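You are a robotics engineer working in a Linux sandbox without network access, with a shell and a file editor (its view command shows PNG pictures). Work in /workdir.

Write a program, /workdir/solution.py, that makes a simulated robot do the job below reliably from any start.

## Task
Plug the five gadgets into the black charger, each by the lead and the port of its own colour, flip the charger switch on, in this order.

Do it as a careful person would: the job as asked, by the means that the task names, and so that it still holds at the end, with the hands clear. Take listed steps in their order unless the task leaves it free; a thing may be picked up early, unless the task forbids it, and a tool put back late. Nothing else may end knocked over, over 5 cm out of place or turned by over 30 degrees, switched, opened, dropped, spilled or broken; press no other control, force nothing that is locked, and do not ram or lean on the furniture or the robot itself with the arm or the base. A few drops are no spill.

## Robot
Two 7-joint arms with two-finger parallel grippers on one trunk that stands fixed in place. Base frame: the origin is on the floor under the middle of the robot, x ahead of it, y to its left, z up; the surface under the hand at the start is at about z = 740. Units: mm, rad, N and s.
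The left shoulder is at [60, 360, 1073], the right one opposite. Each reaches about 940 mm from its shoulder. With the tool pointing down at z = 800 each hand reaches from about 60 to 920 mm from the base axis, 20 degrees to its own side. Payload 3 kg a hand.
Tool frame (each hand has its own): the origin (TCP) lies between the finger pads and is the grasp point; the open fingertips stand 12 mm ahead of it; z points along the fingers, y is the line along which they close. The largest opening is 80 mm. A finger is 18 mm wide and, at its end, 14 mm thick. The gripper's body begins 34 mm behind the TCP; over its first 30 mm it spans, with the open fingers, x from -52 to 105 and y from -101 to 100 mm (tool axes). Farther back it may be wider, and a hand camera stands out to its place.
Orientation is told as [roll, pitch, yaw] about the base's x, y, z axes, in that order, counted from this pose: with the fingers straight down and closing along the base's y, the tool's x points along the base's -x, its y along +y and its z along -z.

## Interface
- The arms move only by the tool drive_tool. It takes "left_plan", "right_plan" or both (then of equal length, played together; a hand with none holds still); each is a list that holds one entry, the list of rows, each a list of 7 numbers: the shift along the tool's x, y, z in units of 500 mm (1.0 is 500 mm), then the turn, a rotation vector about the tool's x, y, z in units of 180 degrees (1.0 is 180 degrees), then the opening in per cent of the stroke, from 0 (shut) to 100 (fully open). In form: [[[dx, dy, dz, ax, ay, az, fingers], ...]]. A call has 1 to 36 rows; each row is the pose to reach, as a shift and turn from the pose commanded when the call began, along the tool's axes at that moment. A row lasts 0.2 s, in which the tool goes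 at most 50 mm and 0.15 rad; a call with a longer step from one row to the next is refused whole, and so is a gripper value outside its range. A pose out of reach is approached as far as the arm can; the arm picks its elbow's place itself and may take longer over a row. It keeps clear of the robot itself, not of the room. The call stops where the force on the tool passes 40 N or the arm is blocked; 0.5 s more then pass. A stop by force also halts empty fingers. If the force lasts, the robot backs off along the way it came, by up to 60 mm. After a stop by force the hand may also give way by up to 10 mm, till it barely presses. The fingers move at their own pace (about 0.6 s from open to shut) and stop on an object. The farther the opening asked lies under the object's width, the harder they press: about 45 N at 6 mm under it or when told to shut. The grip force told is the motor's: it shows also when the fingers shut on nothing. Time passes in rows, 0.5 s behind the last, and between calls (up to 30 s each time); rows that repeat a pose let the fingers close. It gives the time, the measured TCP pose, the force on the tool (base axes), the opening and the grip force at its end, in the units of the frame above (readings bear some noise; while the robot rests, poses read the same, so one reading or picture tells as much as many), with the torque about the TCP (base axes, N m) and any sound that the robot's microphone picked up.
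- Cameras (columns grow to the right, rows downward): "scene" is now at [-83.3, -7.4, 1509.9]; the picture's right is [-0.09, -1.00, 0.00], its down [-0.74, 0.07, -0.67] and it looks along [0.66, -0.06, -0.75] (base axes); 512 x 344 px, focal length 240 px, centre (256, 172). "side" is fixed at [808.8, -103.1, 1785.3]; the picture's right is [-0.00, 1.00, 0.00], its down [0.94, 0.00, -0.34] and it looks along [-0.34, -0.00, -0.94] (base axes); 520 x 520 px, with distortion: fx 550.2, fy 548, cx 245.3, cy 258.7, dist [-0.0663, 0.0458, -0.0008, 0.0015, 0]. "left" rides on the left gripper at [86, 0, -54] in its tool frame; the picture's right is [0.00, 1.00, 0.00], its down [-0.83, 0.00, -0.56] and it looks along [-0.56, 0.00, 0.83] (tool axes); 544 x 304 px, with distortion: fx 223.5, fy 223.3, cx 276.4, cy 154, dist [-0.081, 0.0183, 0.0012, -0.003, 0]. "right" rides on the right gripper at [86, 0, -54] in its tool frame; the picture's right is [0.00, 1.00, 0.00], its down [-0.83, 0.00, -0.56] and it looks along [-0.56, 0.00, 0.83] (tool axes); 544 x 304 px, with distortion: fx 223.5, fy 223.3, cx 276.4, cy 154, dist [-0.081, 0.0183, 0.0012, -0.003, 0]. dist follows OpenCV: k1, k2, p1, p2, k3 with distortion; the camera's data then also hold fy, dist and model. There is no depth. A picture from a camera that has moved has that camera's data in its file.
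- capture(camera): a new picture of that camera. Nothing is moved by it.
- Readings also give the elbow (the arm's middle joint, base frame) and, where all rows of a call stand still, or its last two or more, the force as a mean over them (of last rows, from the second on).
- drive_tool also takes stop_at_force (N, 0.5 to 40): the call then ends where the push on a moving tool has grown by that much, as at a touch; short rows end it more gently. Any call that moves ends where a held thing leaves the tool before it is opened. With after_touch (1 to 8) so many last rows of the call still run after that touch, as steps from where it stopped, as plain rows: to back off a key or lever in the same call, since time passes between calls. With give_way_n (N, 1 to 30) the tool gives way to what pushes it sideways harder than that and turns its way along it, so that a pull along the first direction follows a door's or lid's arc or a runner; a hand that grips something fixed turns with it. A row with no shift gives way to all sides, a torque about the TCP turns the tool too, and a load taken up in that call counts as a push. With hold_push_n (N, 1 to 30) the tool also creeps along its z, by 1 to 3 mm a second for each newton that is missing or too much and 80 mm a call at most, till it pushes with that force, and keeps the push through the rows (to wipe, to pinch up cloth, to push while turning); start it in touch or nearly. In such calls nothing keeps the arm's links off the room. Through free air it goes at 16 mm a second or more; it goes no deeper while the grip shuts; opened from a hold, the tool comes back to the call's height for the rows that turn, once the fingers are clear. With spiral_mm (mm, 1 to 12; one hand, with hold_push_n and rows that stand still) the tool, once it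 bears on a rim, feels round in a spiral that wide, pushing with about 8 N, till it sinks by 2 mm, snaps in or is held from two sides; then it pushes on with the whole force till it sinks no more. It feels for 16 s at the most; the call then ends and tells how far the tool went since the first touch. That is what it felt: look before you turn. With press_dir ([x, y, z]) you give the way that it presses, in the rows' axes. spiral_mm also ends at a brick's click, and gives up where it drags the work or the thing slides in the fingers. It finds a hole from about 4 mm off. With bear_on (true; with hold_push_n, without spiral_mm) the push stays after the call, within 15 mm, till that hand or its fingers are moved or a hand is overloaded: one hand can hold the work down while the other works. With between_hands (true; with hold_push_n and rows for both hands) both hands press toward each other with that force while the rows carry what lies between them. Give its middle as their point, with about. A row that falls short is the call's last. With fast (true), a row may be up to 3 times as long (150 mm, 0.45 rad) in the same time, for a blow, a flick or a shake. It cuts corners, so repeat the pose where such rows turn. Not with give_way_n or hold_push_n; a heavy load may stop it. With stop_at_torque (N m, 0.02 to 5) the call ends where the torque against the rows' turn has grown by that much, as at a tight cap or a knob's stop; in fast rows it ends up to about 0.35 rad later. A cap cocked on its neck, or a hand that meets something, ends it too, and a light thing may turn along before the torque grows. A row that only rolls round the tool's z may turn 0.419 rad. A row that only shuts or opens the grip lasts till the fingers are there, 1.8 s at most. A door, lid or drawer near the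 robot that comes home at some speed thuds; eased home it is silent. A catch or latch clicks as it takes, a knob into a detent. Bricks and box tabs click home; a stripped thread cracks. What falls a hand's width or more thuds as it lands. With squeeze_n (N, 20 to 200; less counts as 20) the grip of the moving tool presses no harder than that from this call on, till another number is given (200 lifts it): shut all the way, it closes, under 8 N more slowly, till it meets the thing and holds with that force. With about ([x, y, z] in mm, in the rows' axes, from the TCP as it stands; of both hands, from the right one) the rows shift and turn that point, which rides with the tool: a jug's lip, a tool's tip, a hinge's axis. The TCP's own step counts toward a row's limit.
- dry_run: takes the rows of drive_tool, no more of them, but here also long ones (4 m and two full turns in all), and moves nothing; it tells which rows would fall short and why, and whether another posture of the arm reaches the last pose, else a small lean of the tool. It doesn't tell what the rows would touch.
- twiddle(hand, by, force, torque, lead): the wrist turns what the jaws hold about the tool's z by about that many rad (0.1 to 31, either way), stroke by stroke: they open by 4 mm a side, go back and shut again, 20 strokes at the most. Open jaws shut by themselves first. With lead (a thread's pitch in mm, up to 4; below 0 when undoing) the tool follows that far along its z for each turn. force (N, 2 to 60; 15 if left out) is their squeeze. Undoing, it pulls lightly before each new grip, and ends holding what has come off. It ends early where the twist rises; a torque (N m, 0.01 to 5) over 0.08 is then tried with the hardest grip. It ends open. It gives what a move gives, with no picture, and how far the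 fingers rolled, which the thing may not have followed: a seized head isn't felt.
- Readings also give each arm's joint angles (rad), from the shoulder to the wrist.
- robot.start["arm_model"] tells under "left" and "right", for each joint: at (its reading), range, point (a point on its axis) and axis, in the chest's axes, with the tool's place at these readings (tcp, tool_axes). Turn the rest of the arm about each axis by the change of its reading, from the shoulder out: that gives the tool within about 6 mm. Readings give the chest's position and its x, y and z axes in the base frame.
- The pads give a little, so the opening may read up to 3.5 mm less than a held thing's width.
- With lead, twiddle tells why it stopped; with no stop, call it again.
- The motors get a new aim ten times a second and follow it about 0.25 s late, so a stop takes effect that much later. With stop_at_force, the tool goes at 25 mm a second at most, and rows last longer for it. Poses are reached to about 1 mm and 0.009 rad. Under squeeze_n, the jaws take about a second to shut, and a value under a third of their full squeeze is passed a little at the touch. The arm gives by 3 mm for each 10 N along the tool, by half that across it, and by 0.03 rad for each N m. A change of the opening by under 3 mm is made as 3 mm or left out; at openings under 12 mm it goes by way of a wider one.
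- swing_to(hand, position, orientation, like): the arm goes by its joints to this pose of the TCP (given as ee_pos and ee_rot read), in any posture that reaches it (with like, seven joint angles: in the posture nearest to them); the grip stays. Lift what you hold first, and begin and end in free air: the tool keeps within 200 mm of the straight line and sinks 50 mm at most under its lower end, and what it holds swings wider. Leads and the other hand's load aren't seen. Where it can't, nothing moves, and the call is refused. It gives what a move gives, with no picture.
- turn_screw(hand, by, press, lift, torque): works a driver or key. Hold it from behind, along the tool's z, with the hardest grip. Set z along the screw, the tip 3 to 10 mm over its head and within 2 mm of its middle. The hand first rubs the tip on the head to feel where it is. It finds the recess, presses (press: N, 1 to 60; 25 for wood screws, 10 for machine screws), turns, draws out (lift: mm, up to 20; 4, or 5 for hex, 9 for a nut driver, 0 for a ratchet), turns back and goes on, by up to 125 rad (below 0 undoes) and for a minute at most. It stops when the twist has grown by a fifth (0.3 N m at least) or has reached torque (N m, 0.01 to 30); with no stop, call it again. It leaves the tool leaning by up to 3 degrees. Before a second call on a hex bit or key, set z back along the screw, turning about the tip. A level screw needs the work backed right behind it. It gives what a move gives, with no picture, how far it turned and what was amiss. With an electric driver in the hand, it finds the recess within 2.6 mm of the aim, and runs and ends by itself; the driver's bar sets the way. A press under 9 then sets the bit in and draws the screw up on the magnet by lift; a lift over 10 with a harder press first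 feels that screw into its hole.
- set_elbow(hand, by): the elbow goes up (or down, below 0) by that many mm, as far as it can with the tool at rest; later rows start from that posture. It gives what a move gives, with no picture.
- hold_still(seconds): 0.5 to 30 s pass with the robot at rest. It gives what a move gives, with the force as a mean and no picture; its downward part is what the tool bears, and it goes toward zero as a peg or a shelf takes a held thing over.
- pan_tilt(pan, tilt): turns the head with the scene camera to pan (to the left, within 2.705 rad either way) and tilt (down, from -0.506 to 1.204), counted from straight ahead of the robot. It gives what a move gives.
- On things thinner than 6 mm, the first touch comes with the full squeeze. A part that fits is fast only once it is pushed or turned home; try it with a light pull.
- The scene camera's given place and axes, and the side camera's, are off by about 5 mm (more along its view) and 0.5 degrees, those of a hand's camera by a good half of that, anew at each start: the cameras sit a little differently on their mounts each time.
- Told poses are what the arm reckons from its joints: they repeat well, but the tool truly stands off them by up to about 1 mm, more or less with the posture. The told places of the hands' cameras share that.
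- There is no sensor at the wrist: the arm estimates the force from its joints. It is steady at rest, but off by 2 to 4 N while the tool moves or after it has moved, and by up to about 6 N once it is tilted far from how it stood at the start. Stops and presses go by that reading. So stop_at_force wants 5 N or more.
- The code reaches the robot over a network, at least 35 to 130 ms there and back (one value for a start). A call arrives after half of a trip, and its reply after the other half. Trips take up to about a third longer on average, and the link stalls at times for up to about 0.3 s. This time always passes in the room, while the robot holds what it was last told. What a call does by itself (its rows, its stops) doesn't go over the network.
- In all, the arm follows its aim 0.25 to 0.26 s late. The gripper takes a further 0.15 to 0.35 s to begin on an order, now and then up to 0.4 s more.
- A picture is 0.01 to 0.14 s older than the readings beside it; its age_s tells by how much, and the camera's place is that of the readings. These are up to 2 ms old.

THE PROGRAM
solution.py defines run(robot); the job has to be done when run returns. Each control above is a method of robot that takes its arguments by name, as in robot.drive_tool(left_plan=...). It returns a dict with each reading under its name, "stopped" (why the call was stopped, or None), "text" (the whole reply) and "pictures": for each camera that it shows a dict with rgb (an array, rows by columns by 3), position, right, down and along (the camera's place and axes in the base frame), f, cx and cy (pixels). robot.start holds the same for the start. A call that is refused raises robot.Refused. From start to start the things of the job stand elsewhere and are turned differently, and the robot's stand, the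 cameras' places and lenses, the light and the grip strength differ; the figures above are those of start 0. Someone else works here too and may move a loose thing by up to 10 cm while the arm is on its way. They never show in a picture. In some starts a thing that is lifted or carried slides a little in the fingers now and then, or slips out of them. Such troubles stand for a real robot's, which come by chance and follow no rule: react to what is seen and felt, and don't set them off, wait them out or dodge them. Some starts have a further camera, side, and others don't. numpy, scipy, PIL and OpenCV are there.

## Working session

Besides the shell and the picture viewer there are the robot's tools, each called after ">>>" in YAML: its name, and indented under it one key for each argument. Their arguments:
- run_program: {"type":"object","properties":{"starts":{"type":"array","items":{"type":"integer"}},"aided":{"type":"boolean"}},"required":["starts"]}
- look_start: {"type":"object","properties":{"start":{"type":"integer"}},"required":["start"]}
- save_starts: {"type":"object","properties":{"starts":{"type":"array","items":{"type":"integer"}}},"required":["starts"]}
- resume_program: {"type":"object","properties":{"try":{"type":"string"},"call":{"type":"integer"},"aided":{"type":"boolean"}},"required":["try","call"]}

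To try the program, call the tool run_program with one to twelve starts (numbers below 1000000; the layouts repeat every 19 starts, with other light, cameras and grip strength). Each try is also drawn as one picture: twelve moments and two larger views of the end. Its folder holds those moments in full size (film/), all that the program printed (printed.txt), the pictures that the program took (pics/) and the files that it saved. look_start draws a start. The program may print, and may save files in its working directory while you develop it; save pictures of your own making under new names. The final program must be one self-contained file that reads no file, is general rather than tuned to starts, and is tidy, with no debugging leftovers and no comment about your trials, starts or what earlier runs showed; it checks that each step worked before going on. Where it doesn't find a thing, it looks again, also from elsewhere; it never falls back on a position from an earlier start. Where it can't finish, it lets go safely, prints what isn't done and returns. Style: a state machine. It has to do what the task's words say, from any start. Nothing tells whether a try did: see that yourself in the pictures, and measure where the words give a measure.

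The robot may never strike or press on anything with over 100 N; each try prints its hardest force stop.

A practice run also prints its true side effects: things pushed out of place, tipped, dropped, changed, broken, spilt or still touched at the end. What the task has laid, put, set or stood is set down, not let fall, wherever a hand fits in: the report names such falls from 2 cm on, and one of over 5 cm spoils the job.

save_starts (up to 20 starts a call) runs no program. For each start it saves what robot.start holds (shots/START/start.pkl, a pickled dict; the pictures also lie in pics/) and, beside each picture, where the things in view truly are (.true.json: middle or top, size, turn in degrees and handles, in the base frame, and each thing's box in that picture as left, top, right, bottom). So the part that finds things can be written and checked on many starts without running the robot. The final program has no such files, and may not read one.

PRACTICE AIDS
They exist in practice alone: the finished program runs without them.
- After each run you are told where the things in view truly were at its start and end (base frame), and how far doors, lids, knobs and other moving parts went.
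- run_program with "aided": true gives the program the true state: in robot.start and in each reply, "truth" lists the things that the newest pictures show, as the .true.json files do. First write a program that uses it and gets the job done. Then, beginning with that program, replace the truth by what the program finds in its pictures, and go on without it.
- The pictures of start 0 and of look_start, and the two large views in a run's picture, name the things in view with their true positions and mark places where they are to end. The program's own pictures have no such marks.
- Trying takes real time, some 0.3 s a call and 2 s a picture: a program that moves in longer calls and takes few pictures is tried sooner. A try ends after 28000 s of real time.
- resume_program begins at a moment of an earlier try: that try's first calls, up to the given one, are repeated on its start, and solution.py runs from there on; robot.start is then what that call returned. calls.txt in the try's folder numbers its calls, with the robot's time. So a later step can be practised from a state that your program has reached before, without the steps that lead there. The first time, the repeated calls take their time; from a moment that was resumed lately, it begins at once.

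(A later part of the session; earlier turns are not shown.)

```bash
cd /workdir && cat src/d_view.py src/e_fit.py
```

```text
# --------------------------------------------------------------------------- pictures

# Hue window and the saturations at which a pixel counts as none and as all of the colour.
PAINT = {
    "red": (-9, 8, 0.20, 0.55),
    "pink": (-62, -8, 0.09, 0.32),
    "yellow": (39, 85, 0.22, 0.60),
    "green": (98, 168, 0.14, 0.42),
    "blue": (208, 233, 0.26, 0.46),
    "orange": (17, 30, 0.50, 0.68),
}
# Hue windows for the tint that a thin cord gives to the table.
TINTS = {"pink": (-55, -11), "red": (-11, 22), "yellow": (32, 70), "green": (72, 170),
         "blue": (185, 245)}


def told_place(picture):
    axes = np.column_stack([picture["right"], picture["down"], picture["along"]])
    return np.array(picture["position"], float), Rotation.from_matrix(axes).as_matrix()


class Camera:
    """Lens, colour cast and mounting of a hand camera, from a picture taken at rest."""
    MARGIN = np.array([24, 12])

    def __init__(self, picture, tool):
        origin, axes = told_place(picture)
        self.tool = (tool.position - origin) @ axes, axes.T @ tool.rotation
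        lens = np.array([[picture["f"], 0, picture["cx"]],
                         [0, picture.get("fy", picture["f"]), picture["cy"]], [0, 0, 1]], float)
        ideal = lens.copy()
        ideal[:2, 2] += self.MARGIN
        size = np.array(picture["rgb"].shape[1::-1])
        self.focal, self.centre = np.diag(ideal)[:2], ideal[:2, 2]
        self.maps = cv2.initUndistortRectifyMap(
            lens, np.array(picture.get("dist", np.zeros(5)), float), None, ideal,
            tuple(map(int, size + 2 * self.MARGIN)), cv2.CV_32FC1)
        self.inside = np.all([(m > 1) & (m < n - 2) for m, n in zip(self.maps, size)], axis=0)
        self.mount = np.zeros(6)
        pixels = picture["rgb"].reshape(-1, 3).astype(np.float32)
        top = pixels.max(axis=1)
        grey = pixels[(pixels.min(axis=1) > 0.7 * top) & (top > 60) & (top < 245)]
        self.cast = (np.median(grey / grey.mean(axis=1, keepdims=True), axis=0)
                     if len(grey) > 500 else np.ones(3, np.float32))


class View:
    """An undistorted, white-balanced picture, and where it was taken from."""

    def __init__(self, camera, picture, opening):
        self.camera, self.opening = camera, opening
        self.rgb = cv2.remap(picture["rgb"].astype(np.float32), *camera.maps,
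                             cv2.INTER_CUBIC).clip(0, 255) / camera.cast
        self.told = origin, axes = told_place(picture)
        self.tool = origin + axes @ camera.tool[0], axes @ camera.tool[1]
        self.remount(camera.mount)

    def remount(self, mount):
        origin, axes = self.told
        self.origin = origin + axes @ mount[:3]
        self.axes = axes @ Rotation.from_rotvec(mount[3:], degrees=True).as_matrix()

    def from_tool(self, points):
        return np.asarray(points, float) @ self.tool[1].T + self.tool[0]

    def depth(self, points):
        return (np.asarray(points) - self.origin) @ self.axes[:, 2]

    def project(self, points):
        local = (np.asarray(points) - self.origin) @ self.axes
        return (local[..., :2] / np.maximum(local[..., 2:], 3.0) * self.camera.focal
                + self.camera.centre)

    def hit(self, pixels, point, normal=UP):
        """Where the rays through the pixels meet a plane."""
        flat = (np.asarray(pixels, float) - self.camera.centre) / self.camera.focal
        rays = flat @ self.axes[:, :2].T + self.axes[:, 2]
        return self.origin + rays * (((point - self.origin) @ normal) / (rays @ normal))[..., None]

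    def sample(self, image, points):
        """Values of a map of this view at points in space; zero outside the picture."""
        points = np.asarray(points)
        pixels = self.project(points).astype(np.float32)
        pixels[self.depth(points) < 5] = -9
        values = cv2.remap(image.astype(np.float32, copy=False),
                           pixels.reshape(-1, pixels.shape[-2], 2), None, cv2.INTER_LINEAR)
        return values.reshape(points.shape[:-1] + image.shape[2:])

    def outline(self, corners):
        return cv2.convexHull(self.project(corners).astype(np.float32))[:, 0]

    def cover(self, solids, grow=0):
        """Mask of the pixels that convex solids cover."""
        mask = np.zeros(self.rgb.shape[:2], np.uint8)
        for corners in solids:
            if self.depth(corners).max() > 5:
                cv2.fillConvexPoly(mask, self.outline(corners).clip(-9e3, 9e3).round()
                                   .astype(np.int32), 1)
        return cv2.dilate(mask, np.ones((2 * grow + 1,) * 2, np.uint8)) > 0

    @cached_property
    def clear(self):
        """Mask of the pixels that show the room rather than the hand's own fingers."""
        fingers = [self.from_tool(corners) for corners in finger_solids(self.opening)]
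        return self.camera.inside & ~self.cover(fingers, grow=1)

    @cached_property
    def paint(self):
        """For each colour, how much of each pixel it fills."""
        hue, saturation, value = cv2.split(
            cv2.cvtColor(cv2.GaussianBlur(self.rgb, (0, 0), 0.6), cv2.COLOR_RGB2HSV))
        hue = (hue + 90) % 360 - 90
        lit = ramp(value, 18, 32)
        return {name: (ramp(hue, low - 2, low + 2) * ramp(hue, high + 2, high - 2)
                       * ramp(saturation, none, full) * lit).astype(np.float32)
                for name, (low, high, none, full) in PAINT.items()}

    @cached_property
    def any_paint(self):
        return np.max([self.paint[colour] for colour in COLOURS], axis=0)

    def cords(self, points, shown):
        """For each colour, which points of a grid on the table its lead covers. Cords are too
        thin to show their full colour, so they are told by how they tint their surroundings."""
        light = np.log(self.sample(cv2.GaussianBlur(self.rgb, (0, 0), 0.6), points) + 8)
        tint = (light - light.mean(axis=2, keepdims=True)) * shown[..., None]
        tint -= cv2.medianBlur((128 + 250 * tint).clip(0, 255).astype(np.uint8), 35) / 250 - 0.51
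        tint = tint @ np.array([[0.816, 0], [-0.408, 0.707], [-0.408, -0.707]]) * shown[..., None]
        strength = np.linalg.norm(tint, axis=2)
        across, along = np.moveaxis(cv2.GaussianBlur(tint * strength[..., None], (0, 0), 1), 2, 0)
        hue = (np.degrees(np.arctan2(along, across)) + 90) % 360 - 90
        layers = {}
        for colour, (low, high) in TINTS.items():
            own = (strength * (hue > low) * (hue <= high)).astype(np.float32)
            peak = cv2.dilate(own, np.ones((7, 7)))
            layers[colour] = ramp(own / (peak + 1e-3), 0.45, 0.7) * ramp(own, 0.05, 0.09)
        return layers

    def foreign(self, colour):
        """Mask of the pixels on or next to a lead or gadget of another colour."""
        others = np.max([self.paint[c] for c in COLOURS if c != colour], axis=0)
        solid = cv2.morphologyEx((others > 0.6).astype(np.uint8), cv2.MORPH_OPEN, np.ones((2, 2)))
        return (cv2.dilate(solid, np.ones((3, 3))) > 0) & (self.paint[colour] < 0.7)


def strongest_rise(profiles, steps):
    """Place and steepness of the strongest rise in each row of profiles."""
    slope = np.gradient(cv2.GaussianBlur(profiles, (9, 1), 1.2), axis=1)
    rows, peak = np.arange(len(slope)), slope[:, 1:-1].argmax(axis=1) + 1
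    before, top, after = (slope[rows, peak + k] for k in (-1, 0, 1))
    shift = np.clip(0.5 * (after - before) / np.maximum(2 * top - before - after, 1e-6), -1, 1)
    return steps[peak] + shift * (steps[1] - steps[0]), top


def profiles(image, pixels, normals, steps):
    """Values of a picture along lines through the pixels."""
    at = (pixels[:, None] + normals[:, None] * steps[:, None]).astype(np.float32)
    return cv2.remap(image.astype(np.float32, copy=False), at, None, cv2.INTER_LINEAR)


def pad_edges(view):
    """Points on the edges of the dark finger pads, and the edges' normals in the picture."""
    half, (front, rear, depth, wide) = view.opening / 2, PAD
    points, along, outward = [], [], []
    for side, share in itertools.product((-1, 1), np.linspace(0.25, 0.8, 6)):
        y = side * (half + share * depth)
        points += [(wide, y, front), (-wide, y, rear),
                   (wide, side * (half + depth), rear + share * (front - rear))]
        along += [(0, 1, 0), (0, 1, 0), (0, 0, 1)]
        outward += [(0, 0, 1), (0, 0, -1), (0, side, 0)]
    pixels, along, outward = (view.project(view.from_tool(np.add(points, step)))
                              for step in (0, along, outward))
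    normals = (along - pixels)[:, ::-1] * [1, -1]
    normals /= np.linalg.norm(normals, axis=1, keepdims=True)
    normals *= np.sign(np.sum(normals * (outward - pixels), axis=1))[:, None]
    return view.from_tool(points), normals


def calibrate(views):
    """Find how a hand camera truly sits from where it sees its own pads. True if it fits."""
    shifts = np.array(list(itertools.product(range(-10, 11), range(-10, 11), range(-14, 15, 2))))
    contrast, edges = 0, []
    for view in views:
        view.remount(np.zeros(6))
        points, normals = pad_edges(view)
        grey = np.sqrt(view.rgb.mean(axis=2))
        pixels = view.project(points - (shifts @ view.axes.T)[:, None]).astype(np.float32)
        outside, inside = (cv2.remap(grey, (pixels + step * normals).astype(np.float32), None,
                                     cv2.INTER_LINEAR) for step in (2, -2))
        contrast = contrast + (outside - inside).clip(-3, 3).sum(axis=1)
        edges.append((view, points, normals, grey))
    found, steps = [], np.arange(-5, 5.1, 0.5)
    for view, points, normals, grey in edges:
        pixels = view.project(points - view.axes @ shifts[np.argmax(contrast)])
        offset, steepness = strongest_rise(profiles(grey, pixels, normals, steps), steps)
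        found.append((view, points, pixels + normals * offset[:, None], normals, steepness > 0.15))

    def misfit(guess):
        errors = []
        for view, points, pixels, normals, good in found:
            view.remount(guess[:6])
            errors.append((np.sum((pixels - view.project(points)) * normals, axis=1)
                           - guess[6])[good])
        return np.concatenate(errors)

    spread = np.array([3, 3, 4, 0.06, 0.06, 0.15, 0.5])
    fit = least_squares(lambda guess: np.r_[misfit(guess), 0.5 * guess / spread], np.zeros(7),
                        loss="soft_l1", f_scale=0.5)
    good = np.sum(np.abs(misfit(fit.x)) < 0.8) > 0.7 * len(points) * len(views)
    if good:
        views[0].camera.mount = fit.x[:6]
    for view in views:
        view.remount(view.camera.mount)
    return good


def fit_ring(view, centre, yaw, signal, search=8.0):
    """Centre of the port ring near a point of an upright face, or None if none shows there.

    The signal is a map of the view in which the ring is brighter than the face.
    """
    normal, side = heading(yaw), heading(yaw + 90)
    sight = centre - view.origin
    if sight @ normal < 0.3 * np.linalg.norm(sight) or view.depth(centre) < 20:
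        return None
    inner, outer = RING
    reach = np.arange(-search - 16, search + 16.1, 0.5)
    plane = centre + reach[None, :, None] * side + reach[:, None, None] * UP
    radius = np.hypot(*np.meshgrid(*[np.arange(-16, 16.1, 0.5)] * 2))
    pattern = ramp(radius, inner - 1, inner + 1) * ramp(radius, outer + 1, outer - 1)
    match = cv2.matchTemplate(view.sample(signal, plane), pattern.astype(np.float32),
                              cv2.TM_CCOEFF_NORMED)
    _, likeness, _, (column, row) = cv2.minMaxLoc(match)
    if likeness < 0.45:
        return None
    centre = plane[row + 32, column + 32]
    angles = np.linspace(0, 2 * np.pi, 40, endpoint=False)
    spokes = np.column_stack([np.cos(angles), np.sin(angles)])
    steps = np.arange(-2.5, 2.6, 0.25)
    for _ in range(2):
        rows, offsets, strengths = [], [], []
        for edge, sense in ((inner, 1), (outer, -1)):
            line = centre + (spokes @ [side, UP])[:, None] * (edge + steps)[:, None]
            offset, strength = strongest_rise(sense * view.sample(signal, line), steps)
            rows.append(np.column_stack([spokes, np.tile([sense > 0, sense < 0], (40, 1))]))
            offsets.append(offset)
            strengths.append(strength / max(np.percentile(strength, 70), 1e-6)
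                             * (view.sample(view.clear, line).min(axis=1) > 0.5))
        rows, offsets = np.vstack(rows), np.concatenate(offsets)
        strong = np.concatenate(strengths) > 0.4
        weight = strong * 1.0
        for _ in range(5):
            shift = np.linalg.lstsq(rows * weight[:, None], offsets * weight, rcond=None)[0]
            error = rows @ shift - offsets
            weight = strong / np.hypot(1, error / 0.3) ** 2
        centre = centre + shift[:2] @ [side, UP]
    on_circle = np.mean(strong & (np.abs(error) < 0.7))
    return centre if on_circle > 0.5 and abs(shift[3]) < 1.5 else None



def trace_outline(view, frame, solids, colour, screen, reach):
    """Points on a model's outline, the pixels at which its colour ends there, the outline's
    normals in the picture, and whether an end was found."""
    points, normals = [], []
    for corners in solids:
        if view.depth(frame.to_base(corners)).min() < 15:
            continue
        pixels = view.project(frame.to_base(corners))
        hull = cv2.convexHull(pixels.astype(np.float32), returnPoints=False)[:, 0]
        others = view.cover([frame.to_base(c) for c in solids if c is not corners], 1)
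        for a, b in zip(hull, np.roll(hull, -1)):
            edge = pixels[b] - pixels[a]
            length = np.linalg.norm(edge)
            count = min(int(length / 1.5), 14)
            normal = edge[::-1] * [1, -1] / max(length, 1e-6)
            for share in (np.arange(count) + 0.5) / max(count, 1):
                column, row = (pixels[a] + share * edge).round().astype(int)
                if (0 <= row < others.shape[0] and 0 <= column < others.shape[1]
                        and not others[row, column] and not screen[row, column]):
                    points.append(corners[a] + share * (corners[b] - corners[a]))
                    normals.append(normal)
    if len(points) < 4:
        return None
    points, normals = np.array(points), np.array(normals)
    pixels = view.project(frame.to_base(points))
    span = 2.5 + reach * view.camera.focal[0] / view.depth(frame.origin)
    steps = np.arange(-span, span + 0.1, 0.5)
    offset, steepness = strongest_rise(
        -profiles(view.paint[colour], pixels, normals, steps), steps)
    return points, pixels + normals * offset[:, None], normals, steepness > 0.04


def fit_outline(views, frame, solids, colour, screens, reaches=(8, 4, 2, 1)):
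    """Shift and turn a model on the table till its outline lies on the edges of its colour.

    Screens are masks of what stands in the way in each view. Returns the frame and the share
    of the outline that is confirmed.
    """
    for reach in reaches:
        traces = [(view, trace) for view, screen in zip(views, screens)
                  if (trace := trace_outline(view, frame, solids, colour, screen, reach))]
        if not traces:
            return frame, 0.0
        found = np.concatenate([trace[3] for _, trace in traces])

        def misfit(guess):
            return np.concatenate([
                np.sum((view.project(guess.to_base(points)) - pixels) * normals, axis=1)
                for view, (points, pixels, normals, _) in traces])

        error = misfit(frame)
        slopes = np.column_stack([misfit(frame.shifted(*step)) - error for step in np.eye(3)]
                                 + [np.ones(len(error))])
        weight = found * 1.0
        for _ in range(6):
            rows = slopes * weight[:, None]
            step = np.linalg.solve(rows.T @ slopes + np.diag([0.02, 0.02, 0.02, 10]),
                                   -rows.T @ error)
            weight = found / (1 + ((error + slopes @ step) / 0.7) ** 2)
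        frame = frame.shifted(*step[:3])
    return frame, float(np.mean(found & (np.abs(error + slopes @ step) < 1.2)))


def find_charger(views, table):
    """The charger's frame, from its row of coloured rings and its orange switch."""
    places = grid(np.arange(400, 1000, 2), np.arange(-500, 500, 2), [table])[:, :, 0]
    spokes = [np.cos(a) * heading(90) + np.sin(a) * UP for a in np.arange(6) * np.pi / 3]
    rings = switch = 0
    for view in views:
        paint = view.any_paint * view.clear
        on, off = (np.mean([view.sample(paint, places + PORT_HEIGHT * UP + radius * spoke)
                            for spoke in spokes], axis=0) for radius in (9, 17))
        hole = view.sample(paint, places + PORT_HEIGHT * UP)
        rings = rings + np.maximum(on - off - 0.5 * hole, 0) ** 2
        switch = switch + view.sample(view.paint["orange"] * view.clear, places + SWITCH)
    row = sum(np.roll(np.sqrt(rings), int(v / 2), axis=1) for v in SOCKETS)
    rough = Frame.at(places.reshape(-1, 3)[np.argmax(cv2.blur(row, (3, 3)) ** 2
                                                     * cv2.blur(switch, (9, 9)))], 0)
    frame = fit_rings(views, rough, SOCKETS, True, spread=(10, 10, 0.1, 0.15))
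    return frame and replace(frame, z=table)


def fit_rings(views, frame, places, bright, spread):
    """Move a frame (within a spread of u, v, z and yaw) so that the rings at these places of
    its face lie where they are seen. None unless they show in two views."""
    seen = []
    for view, v in itertools.product(views, places):
        signal = view.rgb.max(axis=2) if bright else view.rgb.min(axis=2)
        centre = fit_ring(view, frame.to_base([0, v, PORT_HEIGHT]), frame.yaw, signal, 9)
        if centre is not None:
            seen.append((view, v, view.project(centre)))
    if len({view for view, _, _ in seen}) < 2:
        return None

    def moved(step):
        return Frame.at(frame.to_base(step[:3]), frame.yaw + step[3])

    def misfit(step):
        return np.concatenate([view.project(moved(step).to_base([0, v, PORT_HEIGHT])) - pixel
                               for view, v, pixel in seen] + [0.4 * step / spread])

    return moved(least_squares(misfit, np.zeros(4), loss="soft_l1", f_scale=0.5).x)


def oriented_template():
    """Points around a plug, and weights that tell where its colour should and shouldn't be."""
    length = np.linspace(-11, 11, 7)
    parts = ((length, (-3.5, 0, 3.5), 1.0), (length, (-11, 11), -0.7),
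             ((20, 24, 28), (-4, 0, 4), -0.5), ((-17, -20, -23, -26), (0,), 0.3),
             ((-22, -27), (-8, 8), -0.2))
    points = [grid(u, v, [PLUG_AXIS]).reshape(-1, 3) for u, v, _ in parts]
    weights = [np.full(len(p), part[2] / len(p)) for p, part in zip(points, parts)]
    return np.vstack(points), np.concatenate(weights)


def find_plugs(view, colour, screen, centre, radius):
    """Plugs of a colour that lie within a radius of a point of the table, as (score, frame)."""
    reach = np.arange(-radius, radius, 1.5)
    points = centre + grid(reach, reach, [PLUG_AXIS])[:, :, 0]
    sight = points - view.origin
    steep = np.linalg.norm(sight[..., :2], axis=2) < -1.5 * sight[..., 2]
    paint = view.paint[colour] * ~screen
    thick = cv2.blur(view.sample(paint, points) * steep, (7, 7))
    thick -= cv2.blur(thick, (31, 31))
    paint = np.where(view.foreign(colour) | screen, np.maximum(paint, 0.4), paint)
    template, weights = oriented_template()
    offsets = grid(np.arange(-12, 13, 2), (-2, 0, 2), [0]).reshape(-1, 1, 3)
    found = []
    for _ in range(6):
        row, column = np.unravel_index(np.argmax(thick), thick.shape)
        if thick[row, column] < 0.35:
            break
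        cv2.circle(thick, (int(column), int(row)), 9, 0, -1)
        frames = [Frame.at(points[row, column] - PLUG_AXIS * UP, yaw) for yaw in range(0, 360, 8)]
        scores = view.sample(paint, [f.to_base(template + offsets) for f in frames]) @ weights
        turn, shift = np.unravel_index(np.argmax(scores), scores.shape)
        if scores[turn, shift] < 0.55:
            continue
        frame, confirmed = fit_outline(
            [view], frames[turn].shifted(*offsets[shift, 0, :2]), [PLUG_BODY, PLUG_TAIL], colour,
            [screen | view.foreign(colour)], (2, 1, 0.5))
        found.append((scores[turn, shift] * confirmed, replace(frame, yaw=wrap(frame.yaw))))
    return distinct(found)


def distinct(plugs):
    """The best of the (score, frame) pairs that lie at each place, the best first."""
    kept = []
    for score, frame in sorted(plugs, key=lambda plug: -plug[0]):
        if all(frame.distance(other) > 11 and (abs(other.to_local(frame.origin)[1]) > 8
                                               or frame.distance(other) > 30)
               for _, other in kept):
            kept.append((score, frame))
    return kept
```

```bash
cd /workdir && cat src/f_arm.py src/g_room.py
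```

```text
# --------------------------------------------------------------------------- arms

FINGERS_DOWN = np.diag([-1.0, 1.0, -1.0])
SHOULDER, UPPER_ARM, FOREARM, REACH = np.array([60.0, 360.0, 1073.0]), 326.6, 392.8, 716.0
PLAIN_POSTURE = [0.0, 0.3, 0.0, 1.8, 0.0, 1.1, 0.0]


@dataclass(frozen=True)
class Pose:
    """A place of the tool. Its camera is behind it, seen along the yaw; with a lean, the
    fingers point forward as well as down, and with a roll to the left."""
    x: float
    y: float
    z: float
    yaw: float = 0.0
    lean: float = 0.0
    roll: float = 0.0

    @classmethod
    def at(cls, point, yaw=0.0, lean=0.0, roll=0.0):
        return cls(*map(float, point), float(yaw), float(lean), float(roll))

    @cached_property
    def position(self):
        return np.array([self.x, self.y, self.z])

    @cached_property
    def rotation(self):
        return Rotation.from_euler("ZYX", [self.yaw, -self.lean, self.roll],
                                   degrees=True).as_matrix() @ FINGERS_DOWN

    def moved(self, shift):
        return Pose.at(self.position + shift, self.yaw, self.lean, self.roll)

    def at_least(self, height):
        return replace(self, z=max(self.z, height))


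def between(poses, step, turn):
    """Poses along a path, at most a step and a turn apart, without the first."""
    path = []
    for start, end in zip(poses, poses[1:]):
        first, change = np.array(astuple(start)), np.subtract(astuple(end), astuple(start))
        count = int(np.ceil(max(np.linalg.norm(change[:3]) / step,
                                np.abs(change[3:]).sum() / turn, 1e-6)))
        path += [Pose(*(first + change * (k + 1) / count)) for k in range(count)]
    return path


@lru_cache
def hand_points(opening):
    """The hand's surface in the tool frame: first the fingers, then all the rest."""
    fingers = np.vstack([np.vstack([corners, (corners[:8] + corners[8:]) / 2])
                         for corners in finger_solids(opening)])
    camera = [(x, y, z) for y in (-14, 0, 14) for x, z in (
        (96, -47), (77, -60), (108, -66), (89, -79), (86, -53), (102, -56), (70, -71), (70, -85),
        (55, -77), (55, -91), (40, -83), (40, -97))]
    return fingers, np.vstack([surface((-21, 21, -101, 101, -100, -34)), camera,
                               surface((-31, 31, -96, 96, -165, -100), 16),
                               surface((-52, -30, -18, 18, -81, -45))])


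class Arm:
    """One arm, moved to poses in the base frame."""

    def __init__(self, robot, hand):
        self.robot, self.hand = robot, hand
        self.side = 1 if hand == "left" else -1
        self.shoulder = SHOULDER * [1, self.side, 1]
        self.reading = robot.start
        self.aim = Pose(0, 0, 0)
        self.aim = self.measured
        self.opening = self.width
        self.camera = Camera(robot.start["pictures"][hand], self.aim)

    def read(self, name):
        return np.array(self.reading[f"{self.hand}_{name}"], float)

    @property
    def measured(self):
        roll, pitch, yaw = np.degrees(self.read("ee_rot"))
        return Pose.at(self.read("ee_pos"), self.aim.yaw + wrap(yaw - self.aim.yaw), -pitch, roll)

    @property
    def width(self):
        return float(self.read("grip_width"))

    @property
    def force(self):
        return self.read("contact_force")

    def twist(self, pose):
        """The wrist's turn from the middle of its range."""
        return wrap(pose.yaw + 45 * self.side)

    def wound(self, pose):
        """The pose with its yaw counted within the wrist's range."""
        return replace(pose, yaw=self.twist(pose) - 45 * self.side)

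    def wrist(self, pose):
        axis = pose.rotation[:, 2]
        flange = pose.position - 207 * axis
        inward = self.shoulder - flange
        inward -= axis * (inward @ axis)
        return flange + 88 * inward / np.linalg.norm(inward)

    def strain(self, pose):
        """How near a pose is to the end of the arm's or the wrist's range; over 1 is beyond."""
        return max(np.linalg.norm(self.wrist(pose) - self.shoulder) / REACH,
                   abs(self.twist(pose)) / 144)

    def bend(self, pose):
        """How far the tool is bent in from the line of the forearm, with the elbow up."""
        line = self.wrist(pose) - self.shoulder
        length = np.linalg.norm(line)
        cosine = (length ** 2 + FOREARM ** 2 - UPPER_ARM ** 2) / (2 * length * FOREARM)
        return np.degrees(np.arccos(line @ pose.rotation[:, 2] / length) - np.arccos(min(cosine, 1)))

    @property
    def elbow_aside(self):
        """How far the elbow is from the upright plane through the shoulder and the wrist."""
        normal = np.cross(UP, self.wrist(self.aim) - self.shoulder)
        return abs((self.read("elbow") - self.shoulder) @ normal) / np.linalg.norm(normal)

    def raise_elbow(self, by):
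        self.reading = self.robot.set_elbow(hand=self.hand, by=by)

    @property
    def contorted(self):
        return np.abs(self.read("joint angles")[[0, 2, 4]]).max() > 0.9

    def swing_to(self, pose):
        """Go to a pose by the joints, ending in the plain posture."""
        self.reading = self.robot.swing_to(
            hand=self.hand, position=pose.position.tolist(), like=PLAIN_POSTURE,
            orientation=np.radians([pose.roll, -pose.lean, pose.yaw]).tolist())
        self.aim = pose
        self.reckon()

    def balls(self, pose, opening, fingers=True):
        """Centres and radii of balls that outline the hand, the wrist and the forearm."""
        tips, rest = hand_points(round(opening))
        points = (np.vstack([tips, rest]) if fingers else rest) @ pose.rotation.T + pose.position
        wrist = self.wrist(pose)
        forearm = self.shoulder + 250 * UP - wrist
        thick = ([pose.position - back * pose.rotation[:, 2] for back in (140, 175, 210)]
                 + [wrist + length * forearm / np.linalg.norm(forearm) for length in (0, 60, 130)])
        return np.vstack([points, thick]), np.r_[np.zeros(len(points)), 50, 55, 55, 70, 70, 70]

    def plan(self, path):
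        axes = self.aim.rotation
        return {f"{self.hand}_plan": [[
            [*map(float, (pose.position - self.aim.position) @ axes / 500),
             *map(float, Rotation.from_matrix(axes.T @ pose.rotation).as_rotvec() / np.pi),
             float(np.clip(self.opening / 0.8, 0, 100))] for pose in path]]}

    def reaches(self, *poses):
        """Whether the arm could follow a path from where it is."""
        path = between((self.aim,) + poses, 250, 40)
        try:
            return "fall short" not in self.robot.dry_run(**self.plan(path))["text"]
        except self.robot.Refused:
            return False

    def move(self, *poses, opening=None, step=45.0, rest=0, **options):
        """Follow a path and rest for some rows. False if the arm is stopped or falls short."""
        if opening is not None:
            self.opening = opening
        path = between((self.aim,) + poses, step, min(8.0, step / 3))
        path += [poses[-1] if poses else self.aim] * rest
        for first in range(0, len(path), 22):
            part = path[first:first + 22]
            self.reading = self.robot.drive_tool(**self.plan(part), **options)
            self.aim = part[-1]
            if self.reading["stopped"] or "out of reach" in self.reading["text"] or self.lag > 14:
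                self.aim = self.measured
                return False
        return True

    @property
    def lag(self):
        return float(np.linalg.norm(self.aim.position - self.measured.position))

    def reckon(self):
        """At rest in free air, correct the aim on record by the measured pose."""
        share = 1.0 if self.lag > 1.5 else 0.4
        self.aim = Pose(*np.average([astuple(self.aim), astuple(self.measured)], axis=0,
                                    weights=[1 - share, share]))

    def press(self, start, direction, lead, limit):
        """Push along the line from a pose, never aiming more than a lead ahead of the tool, till
        it gets no farther or passes a limit. Returns how far along the line it is."""
        before, depth = -np.inf, (self.measured.position - start.position) @ direction
        while before + 0.3 < depth < limit:
            self.move(start.moved((depth + lead) * direction), step=2, rest=1)
            before, depth = depth, (self.measured.position - start.position) @ direction
        return float(depth)

    def grip(self, opening, **options):
        """Open or shut the fingers and wait for them."""
        self.move(opening=opening, rest=6, **options)

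    def look(self):
        picture = self.robot.capture(camera=self.hand)["pictures"][self.hand]
        return View(self.camera, picture, self.width)


# --------------------------------------------------------------------------- the room

@dataclass(frozen=True)
class Port:
    colour: str
    on_charger: bool

    def __str__(self):
        return f"the {self.colour} " + ("port of the charger" if self.on_charger else "gadget")


PORTS = [Port(colour, on_charger) for colour, lead in LEADS.items()
         for on_charger in (lead.charger_first, not lead.charger_first)]


def seat_in(frame):
    """The frame of a plug that is home in the port with this frame."""
    return Frame.at(frame.to_base([-PLUG_HALF, 0, PORT_HEIGHT - PLUG_AXIS]), frame.yaw)


class Chart:
    """A map of the leads on the table, as they were last seen from above."""
    CELL = 1.5

    def __init__(self, charger):
        self.frame = charger
        self.local = grid(np.arange(TABLE_FRONT + 9, 0, self.CELL),
                          np.arange(8 - TABLE_HALF, TABLE_HALF - 8, self.CELL), [3])[:, :, 0]
        self.points = charger.to_base(self.local)
        self.leads = {colour: np.zeros(self.points.shape[:2], np.float32) for colour in COLOURS}
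        self.update([], [])

    def update(self, views, screens):
        """Take each place from the view that shows it most steeply."""
        least = np.full(self.points.shape[:2], 1.4)
        for view, screen in zip(views, screens):
            sight = view.origin - self.points
            slant = np.linalg.norm(sight[..., :2], axis=2) / sight[..., 2]
            shown = view.sample(~screen, self.points) > 0.9
            best = shown & (slant < least)
            least[best] = slant[best]
            for colour, layer in view.cords(self.points, shown).items():
                self.leads[colour][best] = layer[best]
        self.cords = np.max(list(self.leads.values()), axis=0)
        self.bulk = self.thick(self.cords)

    @staticmethod
    def thick(layer):
        """What is left of a layer without its single cords."""
        return cv2.morphologyEx(layer, cv2.MORPH_OPEN,
                                cv2.getStructuringElement(cv2.MORPH_ELLIPSE, (7, 7)))

    def sample(self, layer, points):
        cells = ((self.frame.to_local(points) - self.local[0, 0])[..., :2] / self.CELL).round()
        cells = cells.astype(int)
        return layer[tuple(np.moveaxis(cells.clip(0, np.subtract(layer.shape, 1)), -1, 0))]

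    def trace(self, colour):
        """The points of a lead, without stray patches of its colour."""
        shown = cv2.blur(self.leads[colour], (2, 2)) > 0.45
        _, parts = cv2.connectedComponents(cv2.dilate(shown.astype(np.uint8), np.ones((17, 17))))
        sizes = np.bincount(parts[shown], minlength=parts.max() + 1)
        return self.points[shown & (sizes[parts] > max(40, 0.2 * sizes.max()))]

    def buried(self, colour):
        """How much of the other leads lies in gaps of a lead, and so on top of it."""
        own = self.leads[colour]
        gaps = np.max([np.minimum(np.roll(own, (i, j), (0, 1)), np.roll(own, (-i, -j), (0, 1)))
                       for i in range(8) for j in range(-7, 8)], axis=0)
        return float(np.sum((gaps > 0.5) & (self.cords - own > 0.5)))

    def distance_to_others(self, colour, points):
        others = cv2.blur(self.cords - self.leads[colour], (3, 3)) > 0.5
        distances = cv2.distanceTransform((~others).astype(np.uint8), cv2.DIST_L2, 3)
        return self.sample(distances, points) * self.CELL

    def clutter(self, colour, points):
        """How much of the leads lies around points; the given colour counts less."""
        layer = cv2.GaussianBlur(self.cords - 0.75 * self.leads[colour], (0, 0), 21 / self.CELL)
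        return self.sample(layer, points)


class Room:
    """What is known of the things on the table, and the space that they take."""

    def __init__(self):
        self.table = 740.0
        self.charger = None
        self.gadgets = {}
        self.backed = {}
        self.sockets = {}
        self.plugged = set()
        self.chart = None

    def things(self):
        """For each thing its frame and its boxes, the plugs in it included."""
        things = {colour: (frame, GADGETS[colour].boxes) for colour, frame in self.gadgets.items()}
        if self.charger:
            things.update(charger=(self.charger, CHARGER), batten=(self.charger, (BATTEN,)))
        for port in self.plugged:
            name, v = ("charger", self.sockets[port.colour]) if port.on_charger else (port.colour, 0)
            frame, boxes = things[name]
            things[name] = frame, boxes + (tuple(np.add(SEATED_PLUG, (0, 0, v, v, 0, 0))),)
        return things

    def frame(self, port):
        if port.on_charger:
            return self.charger.shifted(dv=self.sockets[port.colour])
        return self.gadgets[port.colour]

    def seat(self, port):
        return seat_in(self.frame(port))

    def slot(self, colour, v, gap=0.0):
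        """The frame of a gadget that stands with its back to the batten."""
        return self.charger.shifted(BATTEN[0] - GADGETS[colour].depth - gap, v)

    def stance(self, colour):
        """A gadget's gap to the batten, the v of its back, and its turn."""
        frame = self.gadgets[colour]
        u, v, _ = self.charger.to_local(frame.to_base([GADGETS[colour].depth, 0, 0]))
        return BATTEN[0] - u, v, wrap(frame.yaw - self.charger.yaw)

    def is_backed(self, colour):
        """Whether a gadget still stands where it was felt to meet the batten."""
        frame, felt = self.gadgets[colour], self.backed.get(colour)
        return felt is not None and frame.distance(felt) < 7 and abs(wrap(frame.yaw - felt.yaw)) < 6

    def clearance(self, points, radii=0.0, without=()):
        """How far balls stay from the nearest thing; below zero if they are in it."""
        radii = np.broadcast_to(radii, len(points))
        low = points[:, 2] - radii < self.table + 250
        points, radii, least = points[low], radii[low], 30.0
        for name, (frame, boxes) in self.things().items():
            if name in without:
                continue
            local, limits = frame.to_local(points), np.reshape(boxes, (-1, 3, 2))
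            near = (np.maximum(limits[..., 0].min(axis=0) - local, local - limits[..., 1].max(axis=0))
                    .max(axis=1) - radii < least)
            if near.any():
                out = np.maximum(limits[:, None, :, 0] - local[near],
                                 local[near] - limits[:, None, :, 1])
                distance = np.linalg.norm(out.clip(0), axis=2) + out.max(axis=2).clip(None, 0)
                least = min(least, float((distance - radii[near]).min()))
        return least

    def hand_clearance(self, arm, poses, opening, without=(), fingers=True):
        path = poses[:1] + between(poses, 20, 10)
        points, radii = map(np.concatenate, zip(*[arm.balls(pose, opening, fingers)
                                                  for pose in path]))
        lowest = min(np.min(hand_points(0)[1] @ pose.rotation[2]) + pose.z for pose in path)
        return min(self.clearance(points, radii, without), lowest - self.table - 8)

    def gadget_clearance(self, colour, frames, without=()):
        points = np.vstack([frame.to_base(GADGETS[colour].points) for frame in frames])
        return self.clearance(points, without=(colour, *without))

    def screen(self, view, point=None, without=()):
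        """Mask of what the fingers and the things cover; with a point, only of those things
        that may stand in front of it."""
        solids = []
        for name, (frame, boxes) in self.things().items():
            for limits in boxes[name in without:]:
                if point is not None and name not in without:
                    ends = frame.to_local([view.origin, point])[:, :2]
                    if ((ends < limits[0:4:2]).all(axis=0) | (ends > limits[1:4:2]).all(axis=0)).any():
                        continue
                if limits[1] > 0 or point is None:
                    solids.append(frame.to_base(box(*limits)))
        return view.cover(solids, grow=1) | ~view.clear

    def fit_gadget(self, views, colour, frame, reaches=(10, 5, 2, 1)):
        """Fit a gadget from a guess. Keeps the fit, and returns the share that is confirmed."""
        self.gadgets[colour] = frame
        middle = frame.to_base([GADGETS[colour].depth / 2, 0, 0])
        screens = [self.screen(view, middle, (colour,)) for view in views]
        self.gadgets[colour], confirmed = fit_outline(views, frame, [GADGETS[colour].base], colour,
                                                      screens, reaches)
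        return confirmed

    def in_sight(self, views, colour):
        """Whether any of the views has a good part of a gadget's place in sight."""
        frame = self.gadgets[colour]
        face = frame.to_base(grid([0], np.linspace(-30, 30, 7), np.linspace(5, 40, 5))[0])
        return any(view.sample(~self.screen(view, frame.origin, (colour,)), face).mean() > 0.8
                   for view in views)

    def still_there(self, views, colour):
        """Whether a gadget stands where it was. If it has only shifted, its frame follows."""
        known = self.gadgets[colour]
        confirmed = self.fit_gadget(views, colour, known, (8, 4, 2))
        fit = self.gadgets[colour]
        if confirmed < 0.5 or (fit.distance(known) < 6 and abs(wrap(fit.yaw - known.yaw)) < 5):
            self.gadgets[colour] = known
        return confirmed >= 0.5

    def find_gadgets(self, views):
        """Find the gadgets that aren't where they were. Returns those that aren't found."""
        lost = [colour for colour in COLOURS
                if not (colour in self.gadgets and self.still_there(views, colour))]
        places = grid(np.arange(350, 1080, 6), np.arange(-700, 700, 6), [self.table])[:, :, 0]
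        for colour in lost:
            votes, looks = 0, 1
            for view, height in itertools.product(views, (12, 40)):
                paint = cv2.morphologyEx(view.paint[colour], cv2.MORPH_OPEN, np.ones((4, 4)))
                votes = votes + view.sample(paint * view.clear, places + height * UP)
                looks = looks + view.sample(view.clear, places + height * UP)
            middle = places.reshape(-1, 3)[np.argmax(cv2.blur(votes / looks, (9, 9)))]
            self.gadgets[colour] = Frame.at(middle, 0).shifted(-GADGETS[colour].depth / 2)
        return [colour for colour in lost if self.search_gadget(views, colour) < 0.35]

    def search_gadget(self, views, colour):
        """Fit a gadget from guesses around its rough place, and keep the best."""
        rough, half, fits = self.gadgets[colour], GADGETS[colour].depth / 2, []
        for du, dv in ((0, 0), (18, 0), (-18, 0), (0, 18), (0, -18)):
            for turn in (-28, 0, 28):
                self.fit_gadget(views, colour, rough.shifted(half + du, dv, turn).shifted(-half),
                                (14, 8, 4))
                fits.append((self.fit_gadget(views, colour, self.gadgets[colour], (3, 1.5)),
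                             self.gadgets[colour]))
            confirmed, self.gadgets[colour] = max(fits, key=lambda fit: fit[0])
            if confirmed > 0.55:
                break
        return confirmed

    def read_rings(self, view):
        """Learn the v of the charger's port of each colour. True if all the rings show clearly."""
        angles = np.linspace(0, 2 * np.pi, 12, endpoint=False)
        ring = np.column_stack([0 * angles, 9 * np.cos(angles), 9 * np.sin(angles) + PORT_HEIGHT])
        points = self.charger.to_base(ring + np.outer(SOCKETS, [0, 1, 0])[:, None])
        shares = np.array([view.sample(view.paint[colour], points).mean(axis=1) for colour in COLOURS])
        colours, order = linear_sum_assignment(shares, maximize=True)
        if np.sum(shares[colours, order] > 0.3) >= 4:
            self.sockets = dict(zip(COLOURS, SOCKETS[order]))
        return bool(self.sockets)

    def plugs_in(self, view, colour, centre, radius):
        """The plugs that lie on the table near a point, as (score, frame)."""
        return [(score, frame) for score, frame
                in find_plugs(view, colour, self.screen(view), centre, radius) if score > 0.55]

    def chart_leads(self, views, afresh=False):
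        if afresh:
            self.chart = Chart(self.charger)
        self.chart.update(views, [self.screen(view) for view in views])

    def loose_plugs(self, views, colour):
        """The frames of as many plugs on the table as are still to go in, if they show."""
        middle = np.array([550, 0, self.table])
        plugs = distinct([plug for view in views for plug in self.plugs_in(view, colour, middle, 650)])
        return [frame for _, frame in plugs[:2 - len(self.anchors(colour))]]

    def lane(self, colour):
        """The frame of the bend of a lead that lies in its lane."""
        return self.charger.shifted(*LEADS[colour].lane)

    def in_lane(self, colour):
        u, v, _ = self.lane(colour).to_local(self.chart.trace(colour)).T
        return len(u) > 0 and np.mean((np.abs(v) < 65) & (u < LEADS[colour].half + 110)) > 0.85

    def lane_clutter(self, colour):
        """How much of the other leads lies in a lead's lane."""
        points = self.lane(colour).to_base(grid(np.arange(-20, LEADS[colour].half + 40, 2),
                                                np.arange(-40, 41, 2), [0]))
        return self.chart.sample(self.chart.cords - self.chart.leads[colour], points).mean()

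    def anchors(self, colour):
        """The frames of the ports in which a lead is plugged."""
        return [self.frame(port) for port in self.plugged if port.colour == colour]

    def shows_plug(self, views, port):
        """Whether a plug stands out of a port in all the views that show the place."""
        points = self.seat(port).to_base(grid(np.arange(-20, -1, 2), (-2.5, 0, 2.5), [PLUG_AXIS]))
        shares = []
        for view in views:
            shown = view.sample(view.clear & ~view.foreign(port.colour), points) > 0.9
            if shown.mean() > 0.4:
                shares.append(view.sample(view.paint[port.colour], points)[shown].mean())
        return bool(shares) and min(shares) > 0.6
```

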